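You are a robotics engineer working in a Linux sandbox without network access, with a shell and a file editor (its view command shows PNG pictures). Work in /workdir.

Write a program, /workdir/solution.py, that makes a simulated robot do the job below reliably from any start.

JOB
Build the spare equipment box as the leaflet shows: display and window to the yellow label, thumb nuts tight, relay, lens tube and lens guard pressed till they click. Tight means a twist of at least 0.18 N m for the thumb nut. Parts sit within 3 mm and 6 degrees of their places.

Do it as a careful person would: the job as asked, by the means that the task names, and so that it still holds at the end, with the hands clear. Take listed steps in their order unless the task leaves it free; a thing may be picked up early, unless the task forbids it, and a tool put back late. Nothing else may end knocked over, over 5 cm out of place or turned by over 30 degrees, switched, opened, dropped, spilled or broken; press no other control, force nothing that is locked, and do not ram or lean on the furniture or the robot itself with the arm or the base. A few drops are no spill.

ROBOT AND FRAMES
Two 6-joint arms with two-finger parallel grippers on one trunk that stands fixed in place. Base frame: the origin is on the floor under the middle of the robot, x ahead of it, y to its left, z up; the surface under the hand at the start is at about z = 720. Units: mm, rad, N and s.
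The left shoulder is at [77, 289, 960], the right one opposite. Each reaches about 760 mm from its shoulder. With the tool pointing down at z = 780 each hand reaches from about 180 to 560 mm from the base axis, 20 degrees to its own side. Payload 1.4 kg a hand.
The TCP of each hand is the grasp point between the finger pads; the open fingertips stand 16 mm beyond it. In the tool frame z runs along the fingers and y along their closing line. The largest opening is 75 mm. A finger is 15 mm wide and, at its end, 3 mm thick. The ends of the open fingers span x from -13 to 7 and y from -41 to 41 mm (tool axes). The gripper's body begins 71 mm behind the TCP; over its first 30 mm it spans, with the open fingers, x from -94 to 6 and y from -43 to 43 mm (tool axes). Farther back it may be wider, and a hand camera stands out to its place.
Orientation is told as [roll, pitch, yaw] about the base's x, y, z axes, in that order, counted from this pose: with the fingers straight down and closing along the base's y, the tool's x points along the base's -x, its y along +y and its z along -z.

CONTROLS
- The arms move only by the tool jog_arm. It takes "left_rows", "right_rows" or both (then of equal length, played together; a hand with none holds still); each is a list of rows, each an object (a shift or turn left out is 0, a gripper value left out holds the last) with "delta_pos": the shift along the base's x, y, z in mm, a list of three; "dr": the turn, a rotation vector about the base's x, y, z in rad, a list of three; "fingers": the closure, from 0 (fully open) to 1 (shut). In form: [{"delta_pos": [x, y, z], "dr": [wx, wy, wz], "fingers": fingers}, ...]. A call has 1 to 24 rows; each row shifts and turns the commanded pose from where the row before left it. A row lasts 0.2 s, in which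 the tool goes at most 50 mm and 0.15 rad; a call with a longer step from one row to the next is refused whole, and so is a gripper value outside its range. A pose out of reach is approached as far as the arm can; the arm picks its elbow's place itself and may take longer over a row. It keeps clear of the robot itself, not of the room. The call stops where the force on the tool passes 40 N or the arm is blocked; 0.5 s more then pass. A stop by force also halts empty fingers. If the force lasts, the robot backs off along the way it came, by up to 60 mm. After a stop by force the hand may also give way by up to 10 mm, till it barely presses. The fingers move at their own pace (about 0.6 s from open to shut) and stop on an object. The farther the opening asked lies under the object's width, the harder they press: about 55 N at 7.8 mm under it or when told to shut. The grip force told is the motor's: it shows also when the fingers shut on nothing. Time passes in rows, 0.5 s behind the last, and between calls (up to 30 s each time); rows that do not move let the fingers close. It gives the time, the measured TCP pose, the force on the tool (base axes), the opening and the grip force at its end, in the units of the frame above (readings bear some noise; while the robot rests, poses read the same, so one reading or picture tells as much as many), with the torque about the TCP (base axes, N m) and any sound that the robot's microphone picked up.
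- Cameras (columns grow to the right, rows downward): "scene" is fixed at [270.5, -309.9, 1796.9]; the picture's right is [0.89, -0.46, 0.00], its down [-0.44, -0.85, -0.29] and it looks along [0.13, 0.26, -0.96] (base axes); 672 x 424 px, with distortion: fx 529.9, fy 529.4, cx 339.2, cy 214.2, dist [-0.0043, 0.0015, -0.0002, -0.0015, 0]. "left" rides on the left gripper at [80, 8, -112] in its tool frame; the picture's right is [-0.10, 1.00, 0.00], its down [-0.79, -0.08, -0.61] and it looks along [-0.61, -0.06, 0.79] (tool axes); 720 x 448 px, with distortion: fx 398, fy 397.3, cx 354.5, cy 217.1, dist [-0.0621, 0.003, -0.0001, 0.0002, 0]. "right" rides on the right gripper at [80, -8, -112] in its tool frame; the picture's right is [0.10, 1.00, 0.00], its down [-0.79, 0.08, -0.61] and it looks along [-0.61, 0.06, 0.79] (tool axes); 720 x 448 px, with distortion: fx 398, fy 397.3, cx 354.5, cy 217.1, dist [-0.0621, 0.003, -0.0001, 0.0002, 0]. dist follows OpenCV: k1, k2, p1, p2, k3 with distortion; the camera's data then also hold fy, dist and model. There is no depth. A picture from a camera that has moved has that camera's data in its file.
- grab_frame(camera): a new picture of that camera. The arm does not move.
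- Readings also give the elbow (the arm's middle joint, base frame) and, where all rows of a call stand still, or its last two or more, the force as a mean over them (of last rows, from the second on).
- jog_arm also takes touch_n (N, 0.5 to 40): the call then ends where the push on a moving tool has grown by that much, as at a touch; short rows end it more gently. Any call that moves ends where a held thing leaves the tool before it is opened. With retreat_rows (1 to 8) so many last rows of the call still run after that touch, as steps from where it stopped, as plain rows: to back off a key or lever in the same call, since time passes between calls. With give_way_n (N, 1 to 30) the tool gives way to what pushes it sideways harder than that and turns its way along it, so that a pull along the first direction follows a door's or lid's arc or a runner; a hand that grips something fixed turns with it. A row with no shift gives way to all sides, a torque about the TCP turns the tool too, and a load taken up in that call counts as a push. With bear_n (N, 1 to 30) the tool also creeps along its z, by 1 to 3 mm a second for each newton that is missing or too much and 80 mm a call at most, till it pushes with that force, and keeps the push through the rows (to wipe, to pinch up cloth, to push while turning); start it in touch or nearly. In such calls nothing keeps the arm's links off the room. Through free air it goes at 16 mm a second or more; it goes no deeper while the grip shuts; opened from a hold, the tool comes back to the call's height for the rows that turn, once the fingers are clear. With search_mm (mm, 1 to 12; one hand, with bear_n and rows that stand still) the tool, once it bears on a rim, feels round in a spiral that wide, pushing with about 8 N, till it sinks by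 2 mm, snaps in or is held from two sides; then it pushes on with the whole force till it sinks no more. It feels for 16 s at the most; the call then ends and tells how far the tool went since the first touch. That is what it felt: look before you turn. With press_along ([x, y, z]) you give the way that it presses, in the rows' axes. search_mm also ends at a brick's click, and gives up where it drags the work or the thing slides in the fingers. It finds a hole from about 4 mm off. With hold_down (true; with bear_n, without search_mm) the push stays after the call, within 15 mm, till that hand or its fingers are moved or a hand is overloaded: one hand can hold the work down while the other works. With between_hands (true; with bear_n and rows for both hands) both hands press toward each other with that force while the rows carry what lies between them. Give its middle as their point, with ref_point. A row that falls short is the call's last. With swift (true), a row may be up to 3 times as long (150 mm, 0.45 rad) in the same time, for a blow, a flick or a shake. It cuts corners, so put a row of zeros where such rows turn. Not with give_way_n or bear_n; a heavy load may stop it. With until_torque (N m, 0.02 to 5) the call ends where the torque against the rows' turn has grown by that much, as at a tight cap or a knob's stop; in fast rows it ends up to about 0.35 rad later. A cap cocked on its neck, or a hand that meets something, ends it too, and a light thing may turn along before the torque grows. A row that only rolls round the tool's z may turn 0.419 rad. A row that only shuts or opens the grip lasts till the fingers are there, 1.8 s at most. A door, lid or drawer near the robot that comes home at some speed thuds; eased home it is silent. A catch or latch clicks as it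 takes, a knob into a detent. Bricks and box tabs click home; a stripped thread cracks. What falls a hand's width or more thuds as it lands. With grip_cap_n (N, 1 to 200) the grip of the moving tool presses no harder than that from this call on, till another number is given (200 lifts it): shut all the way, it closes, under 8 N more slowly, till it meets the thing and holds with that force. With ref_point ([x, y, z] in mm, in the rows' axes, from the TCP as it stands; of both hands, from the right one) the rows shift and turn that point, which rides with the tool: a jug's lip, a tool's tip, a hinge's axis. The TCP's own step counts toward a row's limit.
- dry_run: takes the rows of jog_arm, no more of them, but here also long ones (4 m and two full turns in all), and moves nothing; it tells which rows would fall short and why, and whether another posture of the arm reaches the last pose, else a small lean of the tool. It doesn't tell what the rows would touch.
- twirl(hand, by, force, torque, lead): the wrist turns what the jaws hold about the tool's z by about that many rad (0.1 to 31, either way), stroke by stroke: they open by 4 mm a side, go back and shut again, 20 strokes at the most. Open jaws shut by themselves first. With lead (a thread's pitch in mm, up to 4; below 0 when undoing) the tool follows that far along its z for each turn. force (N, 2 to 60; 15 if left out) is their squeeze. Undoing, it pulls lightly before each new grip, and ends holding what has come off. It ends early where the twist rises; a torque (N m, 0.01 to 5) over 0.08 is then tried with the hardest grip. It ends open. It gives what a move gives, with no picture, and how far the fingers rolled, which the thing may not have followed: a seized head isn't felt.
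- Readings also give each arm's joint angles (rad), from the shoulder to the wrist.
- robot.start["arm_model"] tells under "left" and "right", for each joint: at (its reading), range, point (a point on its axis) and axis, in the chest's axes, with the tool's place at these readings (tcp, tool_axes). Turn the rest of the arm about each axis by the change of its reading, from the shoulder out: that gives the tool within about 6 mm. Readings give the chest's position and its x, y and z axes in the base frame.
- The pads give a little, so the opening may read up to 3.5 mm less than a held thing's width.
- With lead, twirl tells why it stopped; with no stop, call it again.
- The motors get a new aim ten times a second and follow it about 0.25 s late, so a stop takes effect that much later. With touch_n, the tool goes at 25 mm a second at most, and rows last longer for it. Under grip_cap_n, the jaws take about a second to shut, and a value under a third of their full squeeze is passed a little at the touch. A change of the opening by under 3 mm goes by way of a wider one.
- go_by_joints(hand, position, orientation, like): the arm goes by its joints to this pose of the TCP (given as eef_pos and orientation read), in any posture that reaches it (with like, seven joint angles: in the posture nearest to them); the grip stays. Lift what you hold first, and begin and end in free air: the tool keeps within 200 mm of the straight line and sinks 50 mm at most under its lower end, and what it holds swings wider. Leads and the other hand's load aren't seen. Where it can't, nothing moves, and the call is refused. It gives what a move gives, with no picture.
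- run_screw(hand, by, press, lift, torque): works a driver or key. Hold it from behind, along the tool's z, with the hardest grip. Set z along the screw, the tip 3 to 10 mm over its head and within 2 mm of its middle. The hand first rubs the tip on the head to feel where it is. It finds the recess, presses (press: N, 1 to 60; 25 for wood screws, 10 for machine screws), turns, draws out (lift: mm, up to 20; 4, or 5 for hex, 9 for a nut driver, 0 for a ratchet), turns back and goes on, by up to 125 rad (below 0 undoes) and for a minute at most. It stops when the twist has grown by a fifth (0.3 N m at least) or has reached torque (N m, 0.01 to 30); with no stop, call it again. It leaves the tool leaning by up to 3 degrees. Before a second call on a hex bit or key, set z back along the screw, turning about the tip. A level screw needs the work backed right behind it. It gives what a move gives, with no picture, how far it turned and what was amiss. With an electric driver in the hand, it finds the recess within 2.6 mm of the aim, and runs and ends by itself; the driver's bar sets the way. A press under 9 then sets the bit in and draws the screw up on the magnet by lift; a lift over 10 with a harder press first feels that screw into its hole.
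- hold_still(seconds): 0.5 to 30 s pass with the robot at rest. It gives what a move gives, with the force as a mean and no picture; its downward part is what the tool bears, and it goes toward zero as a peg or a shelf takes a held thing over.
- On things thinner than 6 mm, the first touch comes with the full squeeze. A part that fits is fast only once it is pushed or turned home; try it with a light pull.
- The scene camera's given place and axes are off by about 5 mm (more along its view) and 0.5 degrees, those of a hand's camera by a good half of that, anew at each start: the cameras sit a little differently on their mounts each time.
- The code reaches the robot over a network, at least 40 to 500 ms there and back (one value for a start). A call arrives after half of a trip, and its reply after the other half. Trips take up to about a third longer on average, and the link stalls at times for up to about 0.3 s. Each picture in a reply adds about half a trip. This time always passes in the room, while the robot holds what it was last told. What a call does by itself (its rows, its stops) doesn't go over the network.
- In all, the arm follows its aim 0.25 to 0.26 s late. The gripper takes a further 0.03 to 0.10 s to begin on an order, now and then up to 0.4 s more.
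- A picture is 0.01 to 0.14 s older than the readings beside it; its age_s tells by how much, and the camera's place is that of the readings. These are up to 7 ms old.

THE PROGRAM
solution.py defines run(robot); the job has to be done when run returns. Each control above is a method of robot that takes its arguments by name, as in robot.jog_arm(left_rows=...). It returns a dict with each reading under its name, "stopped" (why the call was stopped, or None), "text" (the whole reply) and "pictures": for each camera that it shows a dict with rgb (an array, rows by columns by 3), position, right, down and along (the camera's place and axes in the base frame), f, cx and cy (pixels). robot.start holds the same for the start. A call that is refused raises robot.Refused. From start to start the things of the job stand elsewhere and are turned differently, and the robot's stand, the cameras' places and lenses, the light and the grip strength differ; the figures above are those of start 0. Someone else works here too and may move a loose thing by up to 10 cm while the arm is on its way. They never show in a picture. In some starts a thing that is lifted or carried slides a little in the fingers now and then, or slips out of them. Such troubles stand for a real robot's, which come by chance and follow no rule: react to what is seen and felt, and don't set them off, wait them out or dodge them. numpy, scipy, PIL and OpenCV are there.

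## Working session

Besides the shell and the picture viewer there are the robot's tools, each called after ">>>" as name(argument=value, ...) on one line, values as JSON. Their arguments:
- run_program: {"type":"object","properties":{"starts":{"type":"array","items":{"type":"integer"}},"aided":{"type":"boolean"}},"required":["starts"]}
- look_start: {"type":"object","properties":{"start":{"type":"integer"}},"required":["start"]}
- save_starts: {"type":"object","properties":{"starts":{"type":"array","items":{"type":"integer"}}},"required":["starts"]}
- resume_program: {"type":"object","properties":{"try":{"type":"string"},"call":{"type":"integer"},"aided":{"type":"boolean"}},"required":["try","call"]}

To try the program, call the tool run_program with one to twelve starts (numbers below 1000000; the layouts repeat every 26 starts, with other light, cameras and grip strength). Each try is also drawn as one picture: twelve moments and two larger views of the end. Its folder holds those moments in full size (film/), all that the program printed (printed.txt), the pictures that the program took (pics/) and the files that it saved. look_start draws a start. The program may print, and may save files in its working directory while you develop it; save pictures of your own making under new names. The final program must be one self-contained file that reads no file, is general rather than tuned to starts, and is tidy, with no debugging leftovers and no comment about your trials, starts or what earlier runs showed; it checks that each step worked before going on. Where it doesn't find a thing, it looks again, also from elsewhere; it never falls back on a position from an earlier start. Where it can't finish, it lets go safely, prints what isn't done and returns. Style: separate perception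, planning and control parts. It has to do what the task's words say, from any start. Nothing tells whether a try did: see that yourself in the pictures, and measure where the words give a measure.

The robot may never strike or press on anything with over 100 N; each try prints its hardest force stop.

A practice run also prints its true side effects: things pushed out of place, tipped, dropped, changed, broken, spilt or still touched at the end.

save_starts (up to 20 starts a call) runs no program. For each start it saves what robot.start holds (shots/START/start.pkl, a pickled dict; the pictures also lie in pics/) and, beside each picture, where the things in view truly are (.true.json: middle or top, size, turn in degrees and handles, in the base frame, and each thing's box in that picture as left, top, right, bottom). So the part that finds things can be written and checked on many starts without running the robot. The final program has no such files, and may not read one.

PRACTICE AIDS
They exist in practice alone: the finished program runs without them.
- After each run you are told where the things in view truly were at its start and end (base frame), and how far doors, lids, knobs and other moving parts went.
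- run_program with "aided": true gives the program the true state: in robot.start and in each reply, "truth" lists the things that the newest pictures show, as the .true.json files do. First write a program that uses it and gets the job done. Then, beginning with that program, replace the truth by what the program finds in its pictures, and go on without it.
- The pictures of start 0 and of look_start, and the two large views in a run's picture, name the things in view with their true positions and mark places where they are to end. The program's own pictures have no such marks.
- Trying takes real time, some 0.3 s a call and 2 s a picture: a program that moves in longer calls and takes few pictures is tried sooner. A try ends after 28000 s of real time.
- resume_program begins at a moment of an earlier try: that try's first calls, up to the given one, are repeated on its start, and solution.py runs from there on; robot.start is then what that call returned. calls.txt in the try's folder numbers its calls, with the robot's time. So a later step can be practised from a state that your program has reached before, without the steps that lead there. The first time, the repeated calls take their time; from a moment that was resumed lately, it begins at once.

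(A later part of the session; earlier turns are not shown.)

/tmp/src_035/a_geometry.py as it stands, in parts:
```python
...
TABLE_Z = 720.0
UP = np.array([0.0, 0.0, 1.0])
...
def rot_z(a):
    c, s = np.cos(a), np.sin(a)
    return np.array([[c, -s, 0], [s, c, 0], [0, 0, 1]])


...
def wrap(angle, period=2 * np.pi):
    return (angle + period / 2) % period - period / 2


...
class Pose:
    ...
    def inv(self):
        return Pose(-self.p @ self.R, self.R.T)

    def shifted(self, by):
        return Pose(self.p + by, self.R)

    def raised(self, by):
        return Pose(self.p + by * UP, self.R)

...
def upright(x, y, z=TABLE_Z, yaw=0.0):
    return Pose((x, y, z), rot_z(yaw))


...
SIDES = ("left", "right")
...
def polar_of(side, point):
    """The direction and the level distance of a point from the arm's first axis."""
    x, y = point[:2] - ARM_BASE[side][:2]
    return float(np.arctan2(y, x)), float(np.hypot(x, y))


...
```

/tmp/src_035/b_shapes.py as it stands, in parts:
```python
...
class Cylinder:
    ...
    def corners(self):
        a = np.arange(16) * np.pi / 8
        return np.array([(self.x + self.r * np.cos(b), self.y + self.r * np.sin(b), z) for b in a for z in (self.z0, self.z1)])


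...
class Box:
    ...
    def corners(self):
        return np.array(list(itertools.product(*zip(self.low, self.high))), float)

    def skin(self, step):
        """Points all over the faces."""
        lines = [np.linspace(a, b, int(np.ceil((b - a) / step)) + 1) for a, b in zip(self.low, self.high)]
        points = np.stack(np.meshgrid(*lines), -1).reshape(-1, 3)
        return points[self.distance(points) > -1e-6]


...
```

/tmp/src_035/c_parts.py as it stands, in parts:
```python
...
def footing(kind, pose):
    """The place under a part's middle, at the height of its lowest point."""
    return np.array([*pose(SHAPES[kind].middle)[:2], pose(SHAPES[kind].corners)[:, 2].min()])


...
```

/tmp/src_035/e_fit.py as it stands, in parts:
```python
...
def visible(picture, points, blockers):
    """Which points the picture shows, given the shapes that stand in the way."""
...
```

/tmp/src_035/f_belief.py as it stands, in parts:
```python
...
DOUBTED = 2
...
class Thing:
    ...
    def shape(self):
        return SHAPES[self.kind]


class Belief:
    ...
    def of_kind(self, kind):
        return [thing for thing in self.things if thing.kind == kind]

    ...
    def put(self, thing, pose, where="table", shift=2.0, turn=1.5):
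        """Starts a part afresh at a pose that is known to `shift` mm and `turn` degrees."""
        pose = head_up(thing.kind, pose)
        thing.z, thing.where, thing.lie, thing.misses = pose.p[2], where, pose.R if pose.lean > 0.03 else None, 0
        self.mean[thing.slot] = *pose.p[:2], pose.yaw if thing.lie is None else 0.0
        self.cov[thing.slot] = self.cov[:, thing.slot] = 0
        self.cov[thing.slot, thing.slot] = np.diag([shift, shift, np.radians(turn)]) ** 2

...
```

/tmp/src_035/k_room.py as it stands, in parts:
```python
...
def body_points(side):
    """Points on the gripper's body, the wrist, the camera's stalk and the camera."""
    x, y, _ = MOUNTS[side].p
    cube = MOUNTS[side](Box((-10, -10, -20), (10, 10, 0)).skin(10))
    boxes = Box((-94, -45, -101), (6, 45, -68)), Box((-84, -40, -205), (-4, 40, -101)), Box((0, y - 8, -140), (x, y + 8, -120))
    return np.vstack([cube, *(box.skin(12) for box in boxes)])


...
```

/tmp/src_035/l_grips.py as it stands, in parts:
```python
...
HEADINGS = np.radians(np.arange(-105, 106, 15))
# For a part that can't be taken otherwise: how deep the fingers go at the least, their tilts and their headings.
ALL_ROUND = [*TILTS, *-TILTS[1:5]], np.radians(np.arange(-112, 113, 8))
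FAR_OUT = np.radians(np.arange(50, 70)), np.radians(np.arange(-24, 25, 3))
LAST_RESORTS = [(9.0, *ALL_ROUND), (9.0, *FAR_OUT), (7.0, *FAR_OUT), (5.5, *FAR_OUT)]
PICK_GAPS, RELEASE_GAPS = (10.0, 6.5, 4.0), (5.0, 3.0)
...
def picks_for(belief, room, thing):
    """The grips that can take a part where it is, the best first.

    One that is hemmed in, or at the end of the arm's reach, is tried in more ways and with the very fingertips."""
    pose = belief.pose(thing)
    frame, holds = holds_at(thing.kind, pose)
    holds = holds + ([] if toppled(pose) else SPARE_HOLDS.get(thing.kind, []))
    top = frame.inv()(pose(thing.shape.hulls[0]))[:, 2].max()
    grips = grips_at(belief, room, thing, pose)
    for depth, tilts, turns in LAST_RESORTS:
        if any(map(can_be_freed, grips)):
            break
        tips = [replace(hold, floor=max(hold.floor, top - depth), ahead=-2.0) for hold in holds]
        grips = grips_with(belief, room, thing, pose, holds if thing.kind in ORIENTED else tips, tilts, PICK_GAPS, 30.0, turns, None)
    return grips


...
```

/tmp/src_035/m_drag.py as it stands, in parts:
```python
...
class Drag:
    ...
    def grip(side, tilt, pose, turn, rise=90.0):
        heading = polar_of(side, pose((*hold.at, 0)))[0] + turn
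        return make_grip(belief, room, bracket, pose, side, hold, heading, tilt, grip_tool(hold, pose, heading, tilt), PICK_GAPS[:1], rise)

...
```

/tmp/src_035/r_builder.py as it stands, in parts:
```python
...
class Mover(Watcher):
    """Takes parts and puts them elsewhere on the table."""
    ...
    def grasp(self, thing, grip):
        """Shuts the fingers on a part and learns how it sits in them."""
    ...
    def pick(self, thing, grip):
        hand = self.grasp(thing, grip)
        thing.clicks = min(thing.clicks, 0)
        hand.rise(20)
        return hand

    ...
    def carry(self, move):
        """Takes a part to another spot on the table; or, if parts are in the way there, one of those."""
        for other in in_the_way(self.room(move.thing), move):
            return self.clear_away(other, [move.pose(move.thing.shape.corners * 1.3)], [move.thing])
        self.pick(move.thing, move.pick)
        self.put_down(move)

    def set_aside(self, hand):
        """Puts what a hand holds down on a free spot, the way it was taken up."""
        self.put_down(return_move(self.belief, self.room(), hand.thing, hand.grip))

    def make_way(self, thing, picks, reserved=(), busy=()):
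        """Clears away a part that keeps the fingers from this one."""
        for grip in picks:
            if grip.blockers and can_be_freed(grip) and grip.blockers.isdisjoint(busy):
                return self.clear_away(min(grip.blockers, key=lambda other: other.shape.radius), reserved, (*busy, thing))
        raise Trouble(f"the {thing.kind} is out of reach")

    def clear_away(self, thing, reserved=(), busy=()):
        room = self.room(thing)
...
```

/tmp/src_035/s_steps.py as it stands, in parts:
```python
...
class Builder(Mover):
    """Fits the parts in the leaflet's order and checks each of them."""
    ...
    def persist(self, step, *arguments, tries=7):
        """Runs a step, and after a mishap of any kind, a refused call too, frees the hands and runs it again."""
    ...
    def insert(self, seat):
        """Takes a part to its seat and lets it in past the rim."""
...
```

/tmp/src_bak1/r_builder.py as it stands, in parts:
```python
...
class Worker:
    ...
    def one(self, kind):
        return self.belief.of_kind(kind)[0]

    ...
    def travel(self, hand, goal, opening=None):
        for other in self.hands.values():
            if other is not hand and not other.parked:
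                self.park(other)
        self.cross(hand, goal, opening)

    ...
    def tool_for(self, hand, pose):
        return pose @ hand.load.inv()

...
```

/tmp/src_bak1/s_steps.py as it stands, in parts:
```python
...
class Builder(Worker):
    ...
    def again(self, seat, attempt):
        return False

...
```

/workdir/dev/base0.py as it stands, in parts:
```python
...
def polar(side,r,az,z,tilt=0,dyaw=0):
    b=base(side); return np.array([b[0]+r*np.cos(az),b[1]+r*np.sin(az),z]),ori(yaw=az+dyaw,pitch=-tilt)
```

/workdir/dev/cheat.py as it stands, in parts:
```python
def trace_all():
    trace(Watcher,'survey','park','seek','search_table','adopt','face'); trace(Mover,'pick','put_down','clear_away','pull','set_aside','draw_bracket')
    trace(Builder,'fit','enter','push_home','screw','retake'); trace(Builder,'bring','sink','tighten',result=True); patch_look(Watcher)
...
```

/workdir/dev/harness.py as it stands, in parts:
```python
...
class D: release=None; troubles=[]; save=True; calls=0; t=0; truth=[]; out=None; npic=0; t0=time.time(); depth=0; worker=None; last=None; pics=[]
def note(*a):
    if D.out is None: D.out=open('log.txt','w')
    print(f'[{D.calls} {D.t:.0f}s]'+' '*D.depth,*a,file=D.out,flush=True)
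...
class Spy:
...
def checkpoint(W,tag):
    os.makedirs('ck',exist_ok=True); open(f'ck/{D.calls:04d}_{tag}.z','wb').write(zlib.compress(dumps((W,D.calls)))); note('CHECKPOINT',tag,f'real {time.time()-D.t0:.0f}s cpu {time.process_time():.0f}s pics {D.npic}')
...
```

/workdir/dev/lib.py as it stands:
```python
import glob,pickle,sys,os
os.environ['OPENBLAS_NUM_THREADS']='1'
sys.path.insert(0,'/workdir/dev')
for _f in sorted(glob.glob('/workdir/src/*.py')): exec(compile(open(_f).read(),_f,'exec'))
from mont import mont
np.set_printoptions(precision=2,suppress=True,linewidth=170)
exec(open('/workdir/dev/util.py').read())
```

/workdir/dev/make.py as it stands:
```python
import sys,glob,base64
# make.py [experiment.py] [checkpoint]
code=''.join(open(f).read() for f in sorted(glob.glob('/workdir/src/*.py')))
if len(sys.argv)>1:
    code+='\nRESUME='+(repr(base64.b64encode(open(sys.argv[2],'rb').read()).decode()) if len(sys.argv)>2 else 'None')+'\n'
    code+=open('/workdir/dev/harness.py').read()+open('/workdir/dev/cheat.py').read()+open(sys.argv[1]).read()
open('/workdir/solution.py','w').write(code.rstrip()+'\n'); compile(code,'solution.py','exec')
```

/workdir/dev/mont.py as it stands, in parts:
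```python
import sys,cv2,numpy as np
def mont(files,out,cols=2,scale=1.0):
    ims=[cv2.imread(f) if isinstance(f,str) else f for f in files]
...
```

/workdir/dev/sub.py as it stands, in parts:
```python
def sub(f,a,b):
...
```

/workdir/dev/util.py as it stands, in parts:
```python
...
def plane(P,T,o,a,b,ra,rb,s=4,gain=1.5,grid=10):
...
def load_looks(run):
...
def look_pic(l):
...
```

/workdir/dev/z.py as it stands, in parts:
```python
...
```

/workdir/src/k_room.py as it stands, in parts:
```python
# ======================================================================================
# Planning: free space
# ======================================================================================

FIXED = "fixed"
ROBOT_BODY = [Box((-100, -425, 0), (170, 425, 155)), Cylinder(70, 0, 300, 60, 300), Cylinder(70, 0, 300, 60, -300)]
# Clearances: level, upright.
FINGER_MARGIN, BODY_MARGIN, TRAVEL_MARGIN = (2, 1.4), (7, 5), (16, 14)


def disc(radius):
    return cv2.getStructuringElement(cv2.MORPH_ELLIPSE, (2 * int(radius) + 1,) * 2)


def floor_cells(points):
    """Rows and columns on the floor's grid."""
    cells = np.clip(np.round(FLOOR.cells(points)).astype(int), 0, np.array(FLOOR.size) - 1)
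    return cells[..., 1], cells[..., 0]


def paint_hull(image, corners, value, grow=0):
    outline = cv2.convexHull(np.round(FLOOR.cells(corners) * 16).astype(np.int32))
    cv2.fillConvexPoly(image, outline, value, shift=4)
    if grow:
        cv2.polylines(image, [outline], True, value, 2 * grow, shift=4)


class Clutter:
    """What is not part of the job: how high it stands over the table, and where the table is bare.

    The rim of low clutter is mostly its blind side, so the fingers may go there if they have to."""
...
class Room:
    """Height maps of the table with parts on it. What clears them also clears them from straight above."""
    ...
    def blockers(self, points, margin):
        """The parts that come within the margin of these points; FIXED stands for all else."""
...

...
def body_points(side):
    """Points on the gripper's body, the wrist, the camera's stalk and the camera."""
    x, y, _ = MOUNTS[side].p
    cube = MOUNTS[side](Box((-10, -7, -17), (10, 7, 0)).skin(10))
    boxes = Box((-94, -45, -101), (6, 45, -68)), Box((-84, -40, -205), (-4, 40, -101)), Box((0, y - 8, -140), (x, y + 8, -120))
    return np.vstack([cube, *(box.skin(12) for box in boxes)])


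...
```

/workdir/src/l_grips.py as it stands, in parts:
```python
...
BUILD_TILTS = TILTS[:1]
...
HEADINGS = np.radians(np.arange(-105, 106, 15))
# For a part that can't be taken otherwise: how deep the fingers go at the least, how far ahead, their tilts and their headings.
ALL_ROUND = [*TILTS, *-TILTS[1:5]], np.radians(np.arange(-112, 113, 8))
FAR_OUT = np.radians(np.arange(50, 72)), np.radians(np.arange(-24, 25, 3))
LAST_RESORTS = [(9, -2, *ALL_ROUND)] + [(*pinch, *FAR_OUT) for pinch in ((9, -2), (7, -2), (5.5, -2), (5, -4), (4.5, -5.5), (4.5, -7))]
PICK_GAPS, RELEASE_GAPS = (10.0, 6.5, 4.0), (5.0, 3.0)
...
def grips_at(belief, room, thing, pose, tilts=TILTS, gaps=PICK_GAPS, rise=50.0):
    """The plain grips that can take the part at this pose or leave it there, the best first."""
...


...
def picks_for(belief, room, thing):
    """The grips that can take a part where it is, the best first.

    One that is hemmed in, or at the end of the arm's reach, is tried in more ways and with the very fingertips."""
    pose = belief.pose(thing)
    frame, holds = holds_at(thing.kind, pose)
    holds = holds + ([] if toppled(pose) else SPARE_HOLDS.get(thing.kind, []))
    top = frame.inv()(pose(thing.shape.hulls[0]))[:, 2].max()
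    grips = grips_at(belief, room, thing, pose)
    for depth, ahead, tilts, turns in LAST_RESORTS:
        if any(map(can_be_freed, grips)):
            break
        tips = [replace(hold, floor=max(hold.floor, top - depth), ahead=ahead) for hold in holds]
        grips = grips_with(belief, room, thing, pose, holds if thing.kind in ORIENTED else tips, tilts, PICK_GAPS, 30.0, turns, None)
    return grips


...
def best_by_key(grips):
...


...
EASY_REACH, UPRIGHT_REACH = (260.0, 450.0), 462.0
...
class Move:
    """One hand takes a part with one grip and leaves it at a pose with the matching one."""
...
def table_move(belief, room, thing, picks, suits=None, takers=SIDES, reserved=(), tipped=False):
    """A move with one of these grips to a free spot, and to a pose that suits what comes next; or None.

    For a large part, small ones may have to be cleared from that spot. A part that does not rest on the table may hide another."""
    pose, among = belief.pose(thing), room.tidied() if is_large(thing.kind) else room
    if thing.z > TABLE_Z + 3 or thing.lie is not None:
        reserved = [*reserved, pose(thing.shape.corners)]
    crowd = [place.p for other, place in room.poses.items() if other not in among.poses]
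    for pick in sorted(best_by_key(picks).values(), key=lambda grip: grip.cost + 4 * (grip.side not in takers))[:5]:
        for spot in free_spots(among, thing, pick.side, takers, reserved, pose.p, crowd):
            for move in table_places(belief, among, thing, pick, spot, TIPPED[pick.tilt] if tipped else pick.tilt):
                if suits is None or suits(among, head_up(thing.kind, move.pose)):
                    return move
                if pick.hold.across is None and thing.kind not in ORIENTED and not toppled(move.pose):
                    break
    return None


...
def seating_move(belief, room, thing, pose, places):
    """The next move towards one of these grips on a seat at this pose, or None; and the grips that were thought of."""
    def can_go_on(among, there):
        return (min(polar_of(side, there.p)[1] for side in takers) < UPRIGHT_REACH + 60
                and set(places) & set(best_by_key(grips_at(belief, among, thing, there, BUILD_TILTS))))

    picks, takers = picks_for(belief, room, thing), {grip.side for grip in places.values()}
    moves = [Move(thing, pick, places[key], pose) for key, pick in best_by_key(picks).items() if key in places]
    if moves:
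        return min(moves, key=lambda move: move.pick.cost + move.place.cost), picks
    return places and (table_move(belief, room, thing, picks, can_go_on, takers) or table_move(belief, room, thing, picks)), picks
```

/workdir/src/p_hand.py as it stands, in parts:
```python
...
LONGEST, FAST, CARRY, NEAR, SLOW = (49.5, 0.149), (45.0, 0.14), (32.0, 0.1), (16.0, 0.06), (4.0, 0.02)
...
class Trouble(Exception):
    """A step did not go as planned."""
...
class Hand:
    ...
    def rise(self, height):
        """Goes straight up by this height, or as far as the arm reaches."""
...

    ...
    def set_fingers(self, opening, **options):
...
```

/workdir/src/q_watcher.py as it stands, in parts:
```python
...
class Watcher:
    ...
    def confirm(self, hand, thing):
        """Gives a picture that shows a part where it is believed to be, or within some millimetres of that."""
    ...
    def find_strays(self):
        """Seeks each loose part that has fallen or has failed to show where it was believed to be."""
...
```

```bash
cd /workdir; cat > /tmp/e.py <<'E'
import sys; sys.path.insert(0,'/workdir/dev')
from sub import sub,cut
sub('src/k_room.py','''Box((-10, -7, -17), (10, 7, 0)).skin(10)''','''Box((-10, -10, -20), (10, 10, 0)).skin(10)''')
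sub('src/l_grips.py','''how deep the fingers go at the least, how far ahead, their''','''how deep the fingers go at the least, their''')
sub('src/l_grips.py','''np.arange(50, 72)''','''np.arange(50, 70)''')
sub('src/l_grips.py','''LAST_RESORTS = [(9, -2, *ALL_ROUND)] + [(*pinch, *FAR_OUT) for pinch in ((9, -2), (7, -2), (5.5, -2), (5, -4), (4.5, -5.5), (4.5, -7))]''',
'''LAST_RESORTS = [(9.0, *ALL_ROUND), (9.0, *FAR_OUT), (7.0, *FAR_OUT), (5.5, *FAR_OUT)]''')
sub('src/l_grips.py','''    for depth, ahead, tilts, turns in LAST_RESORTS:''','''    for depth, tilts, turns in LAST_RESORTS:''')
sub('src/l_grips.py','''top - depth), ahead=ahead)''','''top - depth), ahead=-2.0)''')
sub('src/l_grips.py','''    def can_go_on(among, there):
        return (min(polar_of(side, there.p)[1] for side in takers) < UPRIGHT_REACH + 60
                and set(places) & set(best_by_key(grips_at(belief, among, thing, there, BUILD_TILTS))))

    picks, takers = picks_for(belief, room, thing), {grip.side for grip in places.values()}
    moves = [Move(thing, pick, places[key], pose) for key, pick in best_by_key(picks).items() if key in places]
''','''    def moves_from(among, there):
        grips = best_by_key(grips_at(belief, among, thing, there, sorted({grip.tilt for grip in places.values()})))
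        return [Move(thing, pick, places[key], pose) for key, pick in grips.items() if key in places]

    def can_go_on(among, there):
        return min(polar_of(side, there.p)[1] for side in takers) < UPRIGHT_REACH + 60 and moves_from(among, there)

    picks, takers = picks_for(belief, room, thing), {grip.side for grip in places.values()}
    moves = moves_from(room, belief.pose(thing))
''')
sub('src/l_grips.py','''one of these grips on a seat at this pose, or None''','''one of these grips at this pose, or None''')
open('src/m_drag.py','a').write('''# ======================================================================================
# Planning: raking in a part that lies too far off
# ======================================================================================

RAKE_PLAY, RAKE_WAY, RAKE_LIFT = 12.0, 55.0, 60.0


def plan_rake(belief, room, thing):
    """The next move towards setting the loose hood over a small part, and the direction in which to draw it in; or None."""
    hood, pose = belief.of_kind("hood")[0], belief.pose(thing)
    place = footing(thing.kind, pose)
    if hood.where != "table" or thing.shape.radius > 30 or place[2] > TABLE_Z + 10:
        return None
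    room = Room(room.clutter, {other: there for other, there in room.poses.items() if other is not thing})
    bearing = min((polar_of(side, place) for side in SIDES), key=lambda polar: polar[1])[0]
    for turn in (0, 0.2, -0.2, 0.4, -0.4, 0.6, -0.6):
        inward = -rot_z(bearing + turn)[:, 0]
        gap = hood.shape.corners[:, 0].max() - 2 - RAKE_PLAY + ((pose(thing.shape.corners) - place) @ inward).min()
        yaw = belief.pose(hood).yaw + wrap(bearing + turn - belief.pose(hood).yaw, np.pi)
        cover = upright(*(place + gap * inward)[:2], yaw=yaw)
        way = [cover.shifted(length * inward + 6 * UP) for length in (0, RAKE_PLAY + RAKE_WAY)]
        if not any(room.blockers(there(hood.shape.skin), BODY_MARGIN) for there in way):
            places = best_by_key(grips_at(belief, room, hood, cover, gaps=RELEASE_GAPS, rise=RAKE_LIFT))
            move = seating_move(belief, room, hood, cover, places)[0]
            if move:
                return move, inward if move.pose is cover else None
    return None


''')
sub('src/m_drag.py','''and the direction in which to draw it in; or None."""''','''or None.

    With the move that does so comes the direction in which the hood's far wall is then to draw the part."""''')
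sub('src/r_builder.py','''        """Clears away a part that keeps the fingers from this one."""''','''        """Clears away a part that keeps the fingers from this one; or, if none does, rakes this one in."""''')
sub('src/r_builder.py','''        raise Trouble(f"the {thing.kind} is out of reach")

    def clear_away''','''        move, inward = plan_rake(self.belief, self.room(self.one("hood")), thing) or (None, None)
        if not move:
            raise Trouble(f"the {thing.kind} is out of reach")
        return self.carry(move) if inward is None else self.rake(thing, move, inward)

    def rake(self, thing, move, inward):
        """Lowers the hood over a far part, draws it in just above the table, and sets the hood aside again."""
        hand, cover = self.pick(move.thing, move.pick), move.pose.raised(4)
        self.travel(hand, hand.tool_for(move.pose.raised(RAKE_LIFT)))
        self.confirm(hand, thing)
        self.belief.put(thing, self.belief.pose(thing).shifted(RAKE_WAY * inward), "lost")
        thing.misses = DOUBTED
        for length in (0, RAKE_PLAY + RAKE_WAY, RAKE_WAY):
            hand.move(hand.tool_for(cover.shifted(length * inward)), SLOW)
        hand.rise(RAKE_LIFT)
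        self.set_aside(hand)

    def clear_away''')
E
python /tmp/e.py; grep -n "trace_all" -A8 dev/cheat.py | head -20; time dev/mm.sh dev/f.py -b -1 -- 139 165; grep -n "rake\|make_way\|hood" /tmp/mock/139/log.txt | cut -c1-200 | head -30
```

```text
1:def trace_all():
2-    trace(Watcher,'survey','park','seek','search_table','adopt','face'); trace(Mover,'pick','put_down','clear_away','pull','set_aside','draw_bracket')
3-    trace(Builder,'fit','enter','push_home','screw','retake'); trace(Builder,'bring','sink','tighten',result=True); patch_look(Watcher)
4-def quick_survey(W):
5-    "mock only: takes the hands' errors and the places from the mock"
6-    M=W.hands['left'].robot.robot; B=W.belief
7-    for h in W.hands.values(): h.glide(h.swing(h.command,polar_tool(h.side,*PARK),FAST),0); h.parked=True
8-    B.mean[:48]=M.B.mean[:48]; B.doubt(dict.fromkeys(SIDES,0.1),1.0)
9-    M.order=[]
165 built 13 t 937 cpu 28 [(604, 'LOAD hood HITS sleeve'), (718, 'LOAD hood HITS sleeve'), (757, 'LOAD hood HITS sleeve'), (833, 'LOAD hood HITS sleeve'), (872, 'LOAD hood HITS sleeve'), (910, 'LOAD hood HITS sleeve')] Stopped: the sleeve can't be brought to its place.  calls 461 pics 256 cpu 28 troubles ["459:the sleeve can't b
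139 built 13 t 938 cpu 30 [(643, 'LOAD hood HITS sleeve'), (681, 'LOAD hood HITS sleeve'), (720, 'LOAD hood HITS sleeve'), (759, 'LOAD hood HITS sleeve'), (796, 'LOAD hood HITS sleeve'), (834, 'LOAD hood HITS sleeve'), (873, 'LOAD hood HITS sleeve'), (911, 'LOAD hood HITS sleeve')] Stopped: the sleeve can't be brought to its pla
5:[2 7s]  clear_away hood#15 [..]
6:[2 7s]   pick hood#15 G(right w44 t0 h13 o64 c0.5 at[ 359. -201.  789.] )
13:[7 16s]   put_down M(hood#15 G(right w44 t0 h13 o64 c0.5 at[ 359. -201.  789.] ) -> P([ 350. -380.  720.] y75) h-15)
480:[293 552s]   pick hood#15 G(right w44 t0 h-15 o64 c0.5 at[ 333. -375.  789.] )
487:[298 560s]   put_down M(hood#15 G(right w44 t0 h-15 o64 c0.5 at[ 333. -375.  789.] ) -> P([338.  88. 720.] y39) h-51)
495:[304 573s]   pick hood#15 G(left w14 t58 h39 o34 c4.9 at[321.  98. 787.] )
512:[317 613s]    put_down M(hood#15 G(left w14 t58 h39 o34 c4.9 at[321.  98. 787.] ) -> P([338. 112. 720.] y-79) h-79)
521:[323 625s]   pick hood#15 G(left w14 t58 h-79 o34 c4.2 at[355. 123. 787.] )
532:[331 642s]   EVENT LOAD hood HITS sleeve
537:[334 651s]    put_down M(hood#15 G(left w14 t58 h-79 o34 c4.2 at[355. 123. 787.] ) -> P([338. 112. 720.] y-79) h-79)
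546:[340 663s]   pick hood#15 G(left w14 t58 h-79 o34 c4.2 at[356. 123. 787.] )
557:[348 680s]   EVENT LOAD hood HITS sleeve
562:[351 689s]    put_down M(hood#15 G(left w14 t58 h-79 o34 c4.2 at[356. 123. 787.] ) -> P([338. 112. 720.] y-79) h-79)
571:[357 701s]   pick hood#15 G(left w14 t58 h-79 o34 c4.2 at[355. 123. 787.] )
582:[365 719s]   EVENT LOAD hood HITS sleeve
587:[368 728s]    put_down M(hood#15 G(left w14 t58 h-79 o34 c4.2 at[355. 123. 787.] ) -> P([338. 112. 720.] y-79) h-79)
596:[374 739s]   pick hood#15 G(left w14 t58 h-79 o34 c4.2 at[354. 123. 787.] )
607:[382 757s]   EVENT LOAD hood HITS sleeve
612:[385 766s]    put_down M(hood#15 G(left w14 t58 h-79 o34 c4.2 at[354. 123. 787.] ) -> P([338. 112. 720.] y-79) h-79)
621:[391 778s]   pick hood#15 G(left w14 t58 h-79 o34 c4.2 at[355. 122. 787.] )
632:[399 795s]   EVENT LOAD hood HITS sleeve
637:[402 804s]    put_down M(hood#15 G(left w14 t58 h-79 o34 c4.2 at[355. 122. 787.] ) -> P([338. 112. 720.] y-79) h-79)
646:[408 816s]   pick hood#15 G(left w14 t58 h-79 o34 c4.2 at[355. 123. 787.] )
657:[416 833s]   EVENT LOAD hood HITS sleeve
662:[419 843s]    put_down M(hood#15 G(left w14 t58 h-79 o34 c4.2 at[355. 123. 787.] ) -> P([338. 112. 720.] y-79) h-79)
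671:[425 854s]   pick hood#15 G(left w14 t58 h-79 o34 c4.2 at[355. 123. 787.] )
682:[433 872s]   EVENT LOAD hood HITS sleeve
687:[436 881s]    put_down M(hood#15 G(left w14 t58 h-79 o34 c4.2 at[355. 123. 787.] ) -> P([338. 112. 720.] y-79) h-79)
696:[442 893s]   pick hood#15 G(left w14 t58 h-79 o34 c4.2 at[355. 123. 787.] )
707:[450 910s]   EVENT LOAD hood HITS sleeve
real	0m30.906s
user	0m59.391s
sys	0m0.383s
```

```bash
cd /workdir; sed -i "s/'set_aside','draw_bracket')/'set_aside','draw_bracket','rake')/" dev/cheat.py; cat > dev/far.py <<'E'
trace_all()
def run(robot):
    robot=Spy(robot)
    try:
        W=Builder(robot); D.worker=W; B=W.belief
        W.persist(W.survey); W.stage='survey'; checkpoint(W,'survey')
        t=max((t for t in B.of_kind('sleeve') if t.where=='table'),key=lambda t:B.pose(t).p[0])
        if B.pose(t).p[0]>780:
            W.persist(W.clear_away,W.one('plate'))
            def step():
                W.find_strays(); W.clear_away(t)
            for n in range(5):
                if B.pose(t).p[0]>600: W.persist(step,tries=2)
        else:
            g=W.one('gauge'); pick=Mover.pick; n=[0]
            def bad(self,thing,grip):
                if thing is not g or n[0] or grip.tilt>0.4: return pick(self,thing,grip)
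                n[0]=1; h=self.grasp(thing,grip); h.set_fingers(44); h.rise(19.5); h.set_fingers(0)
            Mover.pick=bad
            def step():
                W.find_strays(); W.clear_away(g)
            W.persist(step,tries=3)
    except Exception: note(traceback.format_exc())
    print(f'calls {D.calls} pics {D.npic} cpu {time.process_time():.0f} troubles',list(dict.fromkeys(D.troubles))[:12])
E
python dev/make.py dev/far.py; grep -h "pick gauge" runs/035_start138/log.txt
```

```text
[375 770s]  pick gauge#6 G(right w39.5 t0 h-82 o60 c0.5 at[ 271. -304.  754.] )
```

>>> run_program(starts=[139,138], aided=true)

```text
start 139: the program ran to its end; ended at 841 s after 471 calls; force stops 0; side effects: none; picture: runs/038_start139/film.png
truly, at the start (base frame, mm): stud bracket middle [562.0, -135.0, 771.0], turned -88.0 degrees; damper middle [471.0, -77.0, 727.0], turned 51.0 degrees; spacer sleeve middle [789.0, 160.0, 743.0], turned 22.0 degrees; damper middle [523.0, 58.0, 727.0], turned 17.0 degrees; spacer sleeve middle [322.0, 46.0, 743.0], turned -54.0 degrees; damper middle [411.0, -68.0, 727.0], turned 21.0 degrees; spacer sleeve middle [447.0, 121.0, 743.0], turned -13.0 degrees; damper middle [478.0, -15.0, 727.0], turned -98.0 degrees; spacer sleeve middle [502.0, 96.0, 743.0], turned -60.0 degrees; carrier plate middle [678.0, 71.0, 727.0], turned -58.0 degrees; spare gauge middle [604.0, -312.0, 741.0], turned 105.0 degrees; backup cell middle [689.0, -54.0, 737.0], turned 45.0 degrees; drier cartridge middle [368.0, 116.0, 737.0], turned -121.0 degrees; hood middle [377.0, -197.0, 755.0], turned 103.0 degrees; thumb nut middle [666.0, -159.0, 727.0], turned -120.0 degrees; thumb nut middle [421.0, -502.0, 727.0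], turned 58.0 degrees
truly, at the end (base frame, mm): stud bracket middle [562.0, -135.0, 771.0], turned -88.0 degrees; damper middle [471.0, -77.0, 727.0], turned 51.0 degrees; spacer sleeve middle [789.0, 160.0, 743.0], turned 22.0 degrees; damper middle [523.0, 58.0, 727.0], turned 17.0 degrees; spacer sleeve middle [322.0, 46.0, 743.0], turned -54.0 degrees; damper middle [411.0, -68.0, 727.0], turned 21.0 degrees; spacer sleeve middle [447.0, 121.0, 743.0], turned -13.0 degrees; damper middle [478.0, -15.0, 727.0], turned -98.0 degrees; spacer sleeve middle [502.0, 96.0, 743.0], turned -60.0 degrees; carrier plate middle [361.0, -388.0, 727.0], turned -152.0 degrees; spare gauge middle [604.0, -312.0, 741.0], turned 105.0 degrees; backup cell middle [689.0, -54.0, 737.0], turned 45.0 degrees; drier cartridge middle [368.0, 116.0, 737.0], turned -121.0 degrees; hood middle [346.0, 252.0, 755.0], turned 108.0 degrees; thumb nut middle [666.0, -159.0, 727.0], turned -120.0 degrees; thumb nut middle [421.0, -502.0, 727.0], turned 58.0 degrees
calls 471 pics 198 cpu 109 troubles []

start 138: the program ran to its end; ended at 196 s after 102 calls; force stops 0; side effects: none; picture: runs/038_start138/film.png
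truly, at the start (base frame, mm): stud bracket middle [530.0, -42.0, 771.0], turned -90.0 degrees; damper middle [619.0, 88.0, 727.0], turned 91.0 degrees; spacer sleeve middle [395.0, 16.0, 743.0], turned 44.0 degrees; damper middle [392.0, -69.0, 727.0], turned -102.0 degrees; spacer sleeve middle [400.0, 270.0, 743.0], turned -139.0 degrees; damper middle [626.0, -51.0, 727.0], turned 18.0 degrees; spacer sleeve middle [468.0, 144.0, 743.0], turned 178.0 degrees; damper middle [455.0, -182.0, 727.0], turned 33.0 degrees; spacer sleeve middle [449.0, 46.0, 743.0], turned -103.0 degrees; carrier plate middle [603.0, 202.0, 727.0], turned -22.0 degrees; spare gauge middle [272.0, -303.0, 741.0], turned -82.0 degrees; backup cell middle [496.0, -167.0, 737.0], turned -57.0 degrees; drier cartridge middle [390.0, 228.0, 737.0], turned -18.0 degrees; hood middle [664.0, -298.0, 755.0], turned 7.0 degrees; thumb nut middle [674.0, -159.0, 727.0], turned 109.0 degrees; thumb nut middle [301.0, -380.0, 727.0], turned 97.0 degrees
truly, at the end (base frame, mm): stud bracket middle [530.0, -42.0, 771.0], turned -90.0 degrees; damper middle [619.0, 88.0, 727.0], turned 91.0 degrees; spacer sleeve middle [395.0, 16.0, 743.0], turned 44.0 degrees; spacer sleeve middle [400.0, 270.0, 743.0], turned -139.0 degrees; damper middle [626.0, -51.0, 727.0], turned 18.0 degrees; spacer sleeve middle [468.0, 144.0, 743.0], turned 178.0 degrees; damper middle [455.0, -182.0, 727.0], turned 33.0 degrees; spacer sleeve middle [449.0, 46.0, 743.0], turned -103.0 degrees; carrier plate middle [603.0, 202.0, 727.0], turned -22.0 degrees; spare gauge middle [302.0, -200.0, 741.0], turned 22.0 degrees; backup cell middle [496.0, -167.0, 737.0], turned -57.0 degrees; drier cartridge middle [390.0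, 228.0, 737.0], turned -18.0 degrees; hood middle [664.0, -298.0, 755.0], turned 7.0 degrees; thumb nut middle [674.0, -159.0, 727.0], turned 109.0 degrees; thumb nut middle [301.0, -380.0, 727.0], turned 97.0 degrees; thumb nut middle [465.0, -474.0, 727.0], turned -30.0 degrees
calls 102 pics 44 cpu 29 troubles ['77:the gauge slid in the fingers']
```

```bash
cd /workdir; grep -n " rake\| seek\|adopt" runs/038_start139/log.txt | cut -c1-220; n=$(grep -m1 " rake" runs/038_start139/log.txt | awk -F'[][ ]' '{print $2}'); awk -F'[][ ]' -v a=$n '$2>=a+7 && $2<=a+28' runs/038_start139/log.txt | cut -c1-220;  awk -F'[][ ]' '$2>=74 && $2<=86' runs/038_start138/log.txt | cut -c1-200
```

```text
141:[80 145s]  rake sleeve#13 M(hood#15 G(left w14 t60 h283 o34 c3.5 at[ 357. -193.  787.] ) -> P([736.1 160.5 720. ] y-179) h1) [-1. -0. -0.]
176:[106 200s] seek sleeve#13
272:[169 296s]   adopt sleeve#13 P([788.4 160.4 720. ] y0) [pic pic pic pic pic pic]
275:[169 296s]  rake sleeve#13 M(hood#15 G(left w14 t60 h288 o34 c4.8 at[330. 248. 787.] ) -> P([735.7 159.8 720. ] y-179) h1) [-1. -0. -0.]
310:[195 354s] seek sleeve#13
404:[257 448s]   adopt sleeve#13 P([788.8 160.2 720. ] y-0) [pic pic pic pic pic pic]
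407:[257 448s]  rake sleeve#13 M(hood#15 G(left w14 t60 h288 o34 c4.9 at[329. 251. 787.] ) -> P([736.1 159.7 720. ] y-179) h1) [-1. -0. -0.]
442:[283 506s] seek sleeve#13
536:[345 599s]   adopt sleeve#13 P([789.5 160.6 720. ] y-0) [pic pic pic pic pic pic]
539:[345 599s]  rake sleeve#13 M(hood#15 G(left w14 t60 h289 o34 c4.8 at[330. 247. 787.] ) -> P([736.8 160.  720. ] y-179) h1) [-1. -0. -0.]
574:[372 654s] seek sleeve#13
670:[435 748s]   adopt sleeve#13 P([789.  160.2 720. ] y0) [pic pic pic pic pic pic]
673:[435 748s]  rake sleeve#13 M(hood#15 G(left w14 t60 h291 o34 c4.8 at[328. 250. 787.] ) -> P([736.3 159.7 720. ] y-179) h1) [-1. -0. -0.]
708:[461 805s]     seek hood#15 60.00
723:[471 841s]      adopt hood#15 P([346.1 252.8 720. ] y108) [pic pic pic pic]
[87 162s]      ~ jog_a l 2 [ -0.3  -0.  -19.4]  at [363.9, -188.9, 782.9] F [-0.2, -0.1, 1.5] M [0.07, 0.08, 0.01] op 34.0  
[88 162s]      look hood#15:0.49/287[0.4 1. ] bracket#0:0.81/10[0.2 1.2] gauge#6:0.64/13[-0.6  0.9] | low:  tool [ 357.4 -192.8  788.3]
[89 164s]      ~ jog_a l 2 [0. 0. 0.]  at [364.0, -188.9, 782.8] F [-0.9, 1.7, 2.1] M [-0.09, 0.08, 0.03] op 13.6  
[90 164s]      look hood#15:0.50/234[ 0.2 -2.2] bracket#0:0.66/6[0.2 1.2] gauge#6:0.71/13[-0.6  0.9] | low:  tool [ 357.  -192.8  788.3]
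[91 165s]      ~ jog_a l 2 [-0.  -0.1 20.1]  at [361.9, -185.5, 795.7] F [-0.4, 0.2, -2.2] M [-0.04, 0.06, 0.0] op 13.6  
[91 165s]   park right
[92 170s]     ~ jog_a l 24 [308.1 246.9 146.7]  at [667.8, 59.1, 942.6] F [-10.8, 4.0, -3.3] M [-0.01, -0.07, -0.07] op 13.6  
[93 173s]     ~ jog_a l 11 [  59.7   83.2 -104.7]  at [726.6, 140.7, 840.2] F [6.4, -1.6, -1.4] M [0.02, 0.1, 0.02] op 13.6  
[94 173s]     look  | low:  tool [721.1 138.2 845.7]
[94 173s]     held P([730.8 158.3 777.4] y-180) true [728.0, 155.0] [775.0, 850.0] yaw 180.0 tilt 1 [([562.0, -135.0], -88.0)]
[95 178s]     ~ jog_a l 19 [  3.3   1.6 -53.2]  at [730.4, 141.6, 786.6] F [-0.9, 1.5, -0.5] M [0.02, 0.01, 0.01] op 13.6  
[96 183s]     ~ jog_a l 24 [-66.8   0.5  -0.6]  at [663.5, 142.6, 782.6] F [4.0, -1.3, -3.7] M [-0.02, 0.09, -0.08] op 13.6  
[97 184s]     ~ jog_a l 5 [12.4  0.2  2.4]  at [676.5, 142.0, 788.6] F [5.5, -2.3, -3.1] M [0.02, 0.07, 0.08] op 13.6  
[98 186s]     ~ jog_a l 6 [ 0.  -0.1 60.3]  at [676.6, 142.3, 845.5] F [0.2, 0.4, -3.6] M [0.0, -0.03, 0.03] op 13.6  
[98 186s]   set_aside left
[98 186s]    put_down M(hood#15 G(left w14 t60 h283 o34 c3.5 at[ 357. -193.  787.] ) -> P([350. 244. 720.] y109) h-71)
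[98 186s]     park right
[99 192s]       ~ jog_a l 24 [-273.2  115.1   63.4]  at [406.6, 258.9, 914.8] F [4.2, 0.9, -1.4] M [0.05, 0.06, 0.01] op 13.6  
[100 195s]       ~ jog_a l 14 [ -71.3  -14.  -100.6]  at [333.5, 243.9, 813.5] F [1.8, 1.5, -4.0] M [-0.04, 0.01, -0.03] op 13.6  
[101 195s]       look bracket#0:0.60/78[0.2 1.2] | low:  tool [329.5 247.9 813.3]
[101 195s]       held P([350.6 242.4 744.7] y109) true [350.0, 244.0] [743.0, 816.0] yaw 109.0 tilt 1 [([562.0, -135.0], -88.0)]
[102 197s]       ~ jog_a l 2 [ -1.1   0.9 -20.3]  at [333.5, 244.7, 794.6] F [0.4, 1.4, 0.6] M [-0.05, 0.08, -0.02] op 13.6  
[103 198s]       ~ jog_a l 3 [-1.  -0.2 -6.2]  at [332.6, 244.7, 788.2] F [-0.3, 1.2, 1.1] M [-0.01, 0.07, -0.05] op 13.6  
[104 199s]       ~ jog_a l 2 [0. 0. 0.]  at [333.1, 244.6, 789.2] F [-1.3, -2.1, 1.5] M [0.05, 0.07, 0.01] op 23.5  
[105 200s]       ~ jog_a l 3 [ 0.8 -0.1 31.6]  at [334.0, 244.3, 820.4] F [0.5, 0.2, -1.8] M [0.04, -0.04, 0.01] op 23.5  
[106 200s]       look hood#15:0.53/263[0.3 1.7] sleeve#14:0.54/32[0.2 1.3] sleeve#12:0.62/38[0.3 0.9] sleeve#11:0.66/35[-0.4  1.3] | low:  tool [329.8 247.6 820.6]
[106 200s] seek sleeve#13
[106 200s]  park right
[107 204s]    ~ jog_a l 16 [265.8 -58.9  38.3]  at [600.4, 185.2, 860.3] F [6.6, -1.9, 0.2] M [0.0, 0.03, -0.02] op 0.1  
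[108 204s]    look cell#8:0.66/47[-0.2  1.5] bracket#0:0.73/9[0.3 1.2] nut#19:0.74/11[-0.4  1.6] | low:  tool [598.4 183.9 863.5]
[108 204s]  search_table
[108 204s]   park right
[74 157s]    look gauge#6:0.64/172[-0.4 -0.4] nut#18:0.75/63[ 0.1 -0.6] relay#7:0.79/107 nut#17:0.10/1[0.5 0.5] | low:  tool [ 271.9 -304.2  753.3]
[75 159s]    ~ jog_a r 2 [0. 0. 0.]  at [270.2, -303.7, 751.1] F [-1.1, 0.3, 0.2] M [-0.01, 0.02, -0.02] op 43.8  
[76 160s]    ~ jog_a r 2 [ 0.7 -0.3 18.9]  at [269.6, -303.9, 769.8] F [0.8, 0.4, -2.4] M [-0.04, -0.03, 0.01] op 43.8  
[77 161s]    ~ jog_a r 2 [0. 0. 0.]  at [270.4, -304.2, 769.7] F [-0.4, 0.8, 0.2] M [0.04, -0.01, -0.05] op 9.0  
[77 161s]  TROUBLE the gauge slid in the fingers 
[78 163s]   ~ jog_a r 4 [ 0.2 -0.1 39.4]  at [270.1, -304.0, 809.1] F [0.5, -0.1, -3.6] M [0.01, 0.0, -0.01] op 9.0  
[78 163s] set_aside right
[78 163s]  put_down M(gauge#6 G(right w39.5 t0 h-82 o60 c0.5 at[ 272. -304.  754.] ) -> P([ 302. -200.  720.] y22) h22)
[78 163s]   park left
[79 169s]     ~ jog_a r 24 [ 32.9  94.7 -12.6]  at [304.2, -209.8, 797.1] F [-2.0, -1.2, -0.6] M [-0.04, -0.02, -0.03] op 9.0  
[80 170s]     ~ jog_a r 4 [ 2.2  7.1 -1.6]  at [306.1, -202.9, 795.2] F [-1.7, -0.5, -2.2] M [-0.01, -0.02, -0.03] op 8.9  
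[81 170s]     look relay#7:0.73/90 nut#19:0.67/13[102.8 244. ] guard#20:0.96/70 damper#3:0.98/5[-1.5  0.2] | low:  tool [ 303.8 -200.4  793.7]
[81 170s]     held P([ 303.3 -200.9  740.4] y22) true [304.0, -201.0] [741.0, 785.0] yaw 21.0 tilt 1 [([530.0, -42.0], -90.0)]
[82 172s]     ~ jog_a r 2 [ -1.1   0.6 -17.2]  at [306.3, -201.7, 778.7] F [-0.3, -0.7, -0.5] M [0.0, 0.0, -0.02] op 8.9  
[83 174s]     ~ jog_a r 2 [-0.9 -0.3 -5. ]  at [304.2, -201.7, 774.0] F [1.0, 0.2, 0.6] M [-0.03, 0.03, 0.02] op 8.9  
[84 175s]     ~ jog_a r 2 [0. 0. 0.]  at [303.7, -201.5, 773.9] F [0.9, 1.1, 0.0] M [-0.01, 0.0, 0.01] op 48.9  
[85 177s]     ~ jog_a r 4 [-0.7 -0.  38.5]  at [302.3, -202.8, 811.0] F [0.9, 0.3, -2.9] M [0.0, -0.04, 0.0] op 48.9  
[86 177s]     look gauge#6:0.70/171[-1.2 -0.2] relay#7:0.79/84 nut#19:0.81/61[102.8 244. ] guard#20:0.94/66 | low:  tool [ 299.6 -199.9  809.4]
[86 177s] clear_away gauge#6
[86 177s]  pick gauge#6 G(right w39.5 t0 h22 o60 c0.0 at[ 301. -200.  754.] )
[86 177s]   park left
```

```bash
cd /workdir; python dev/z.py 038_start139 0 0 720 448 1 86 94 101 106
```

```text
(no output)
```

View /tmp/a.png

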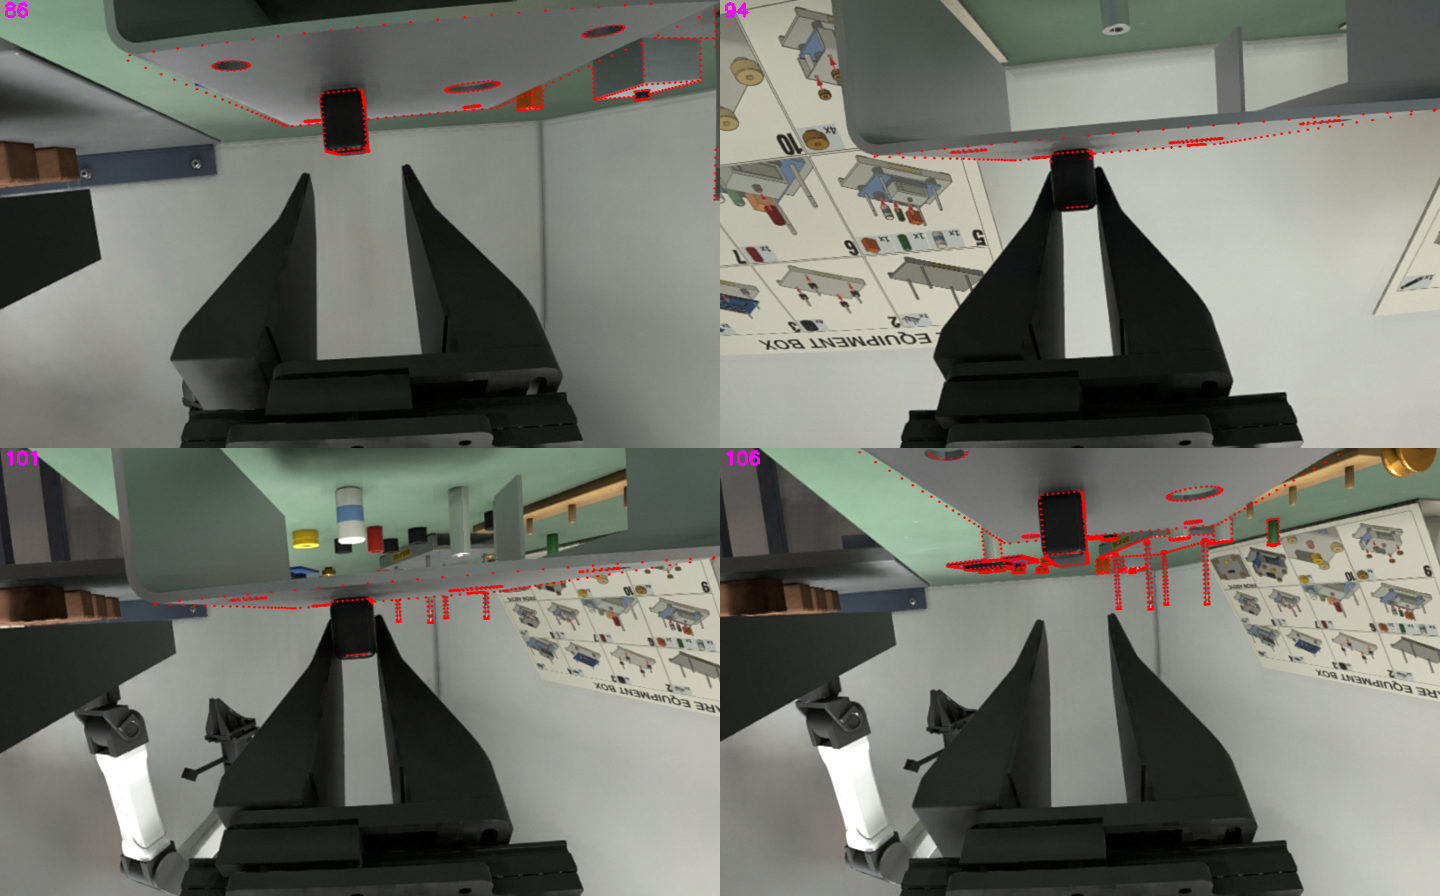

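```bash
cd /workdir; cat > /tmp/b.py <<'E'
import sys,time; sys.path.insert(0,'/workdir/dev')
exec(open('/workdir/dev/lib.py').read())
ims=[]
for run in ('038_start139','038_start138'):
  c=[]
  for l in load_looks(run)[28:80]:
    T=[p for k,w,p in l['things'] if k=='hood' and w=='table']
    if not T: continue
    P=look_pic(l); T=T[0]; eye=T.inv()(P.pose.p)-(0,-56,25)
    if visible(P,T(np.array([[-70,-57,0],[70,-57,0],[0,-57,50.]])),()).all(): c.append((-eye[1]/(eye@eye),P,T))
  c.sort(key=lambda e:-e[0])
  ims+=[plane(P,T,(0,-56,0),ex,-ez,(-90,90),(-60,10),4) for _,P,T in c[:2]]
mont(ims,'/tmp/a.png',2)
E
python /tmp/b.py
```

```text
(no output)
```

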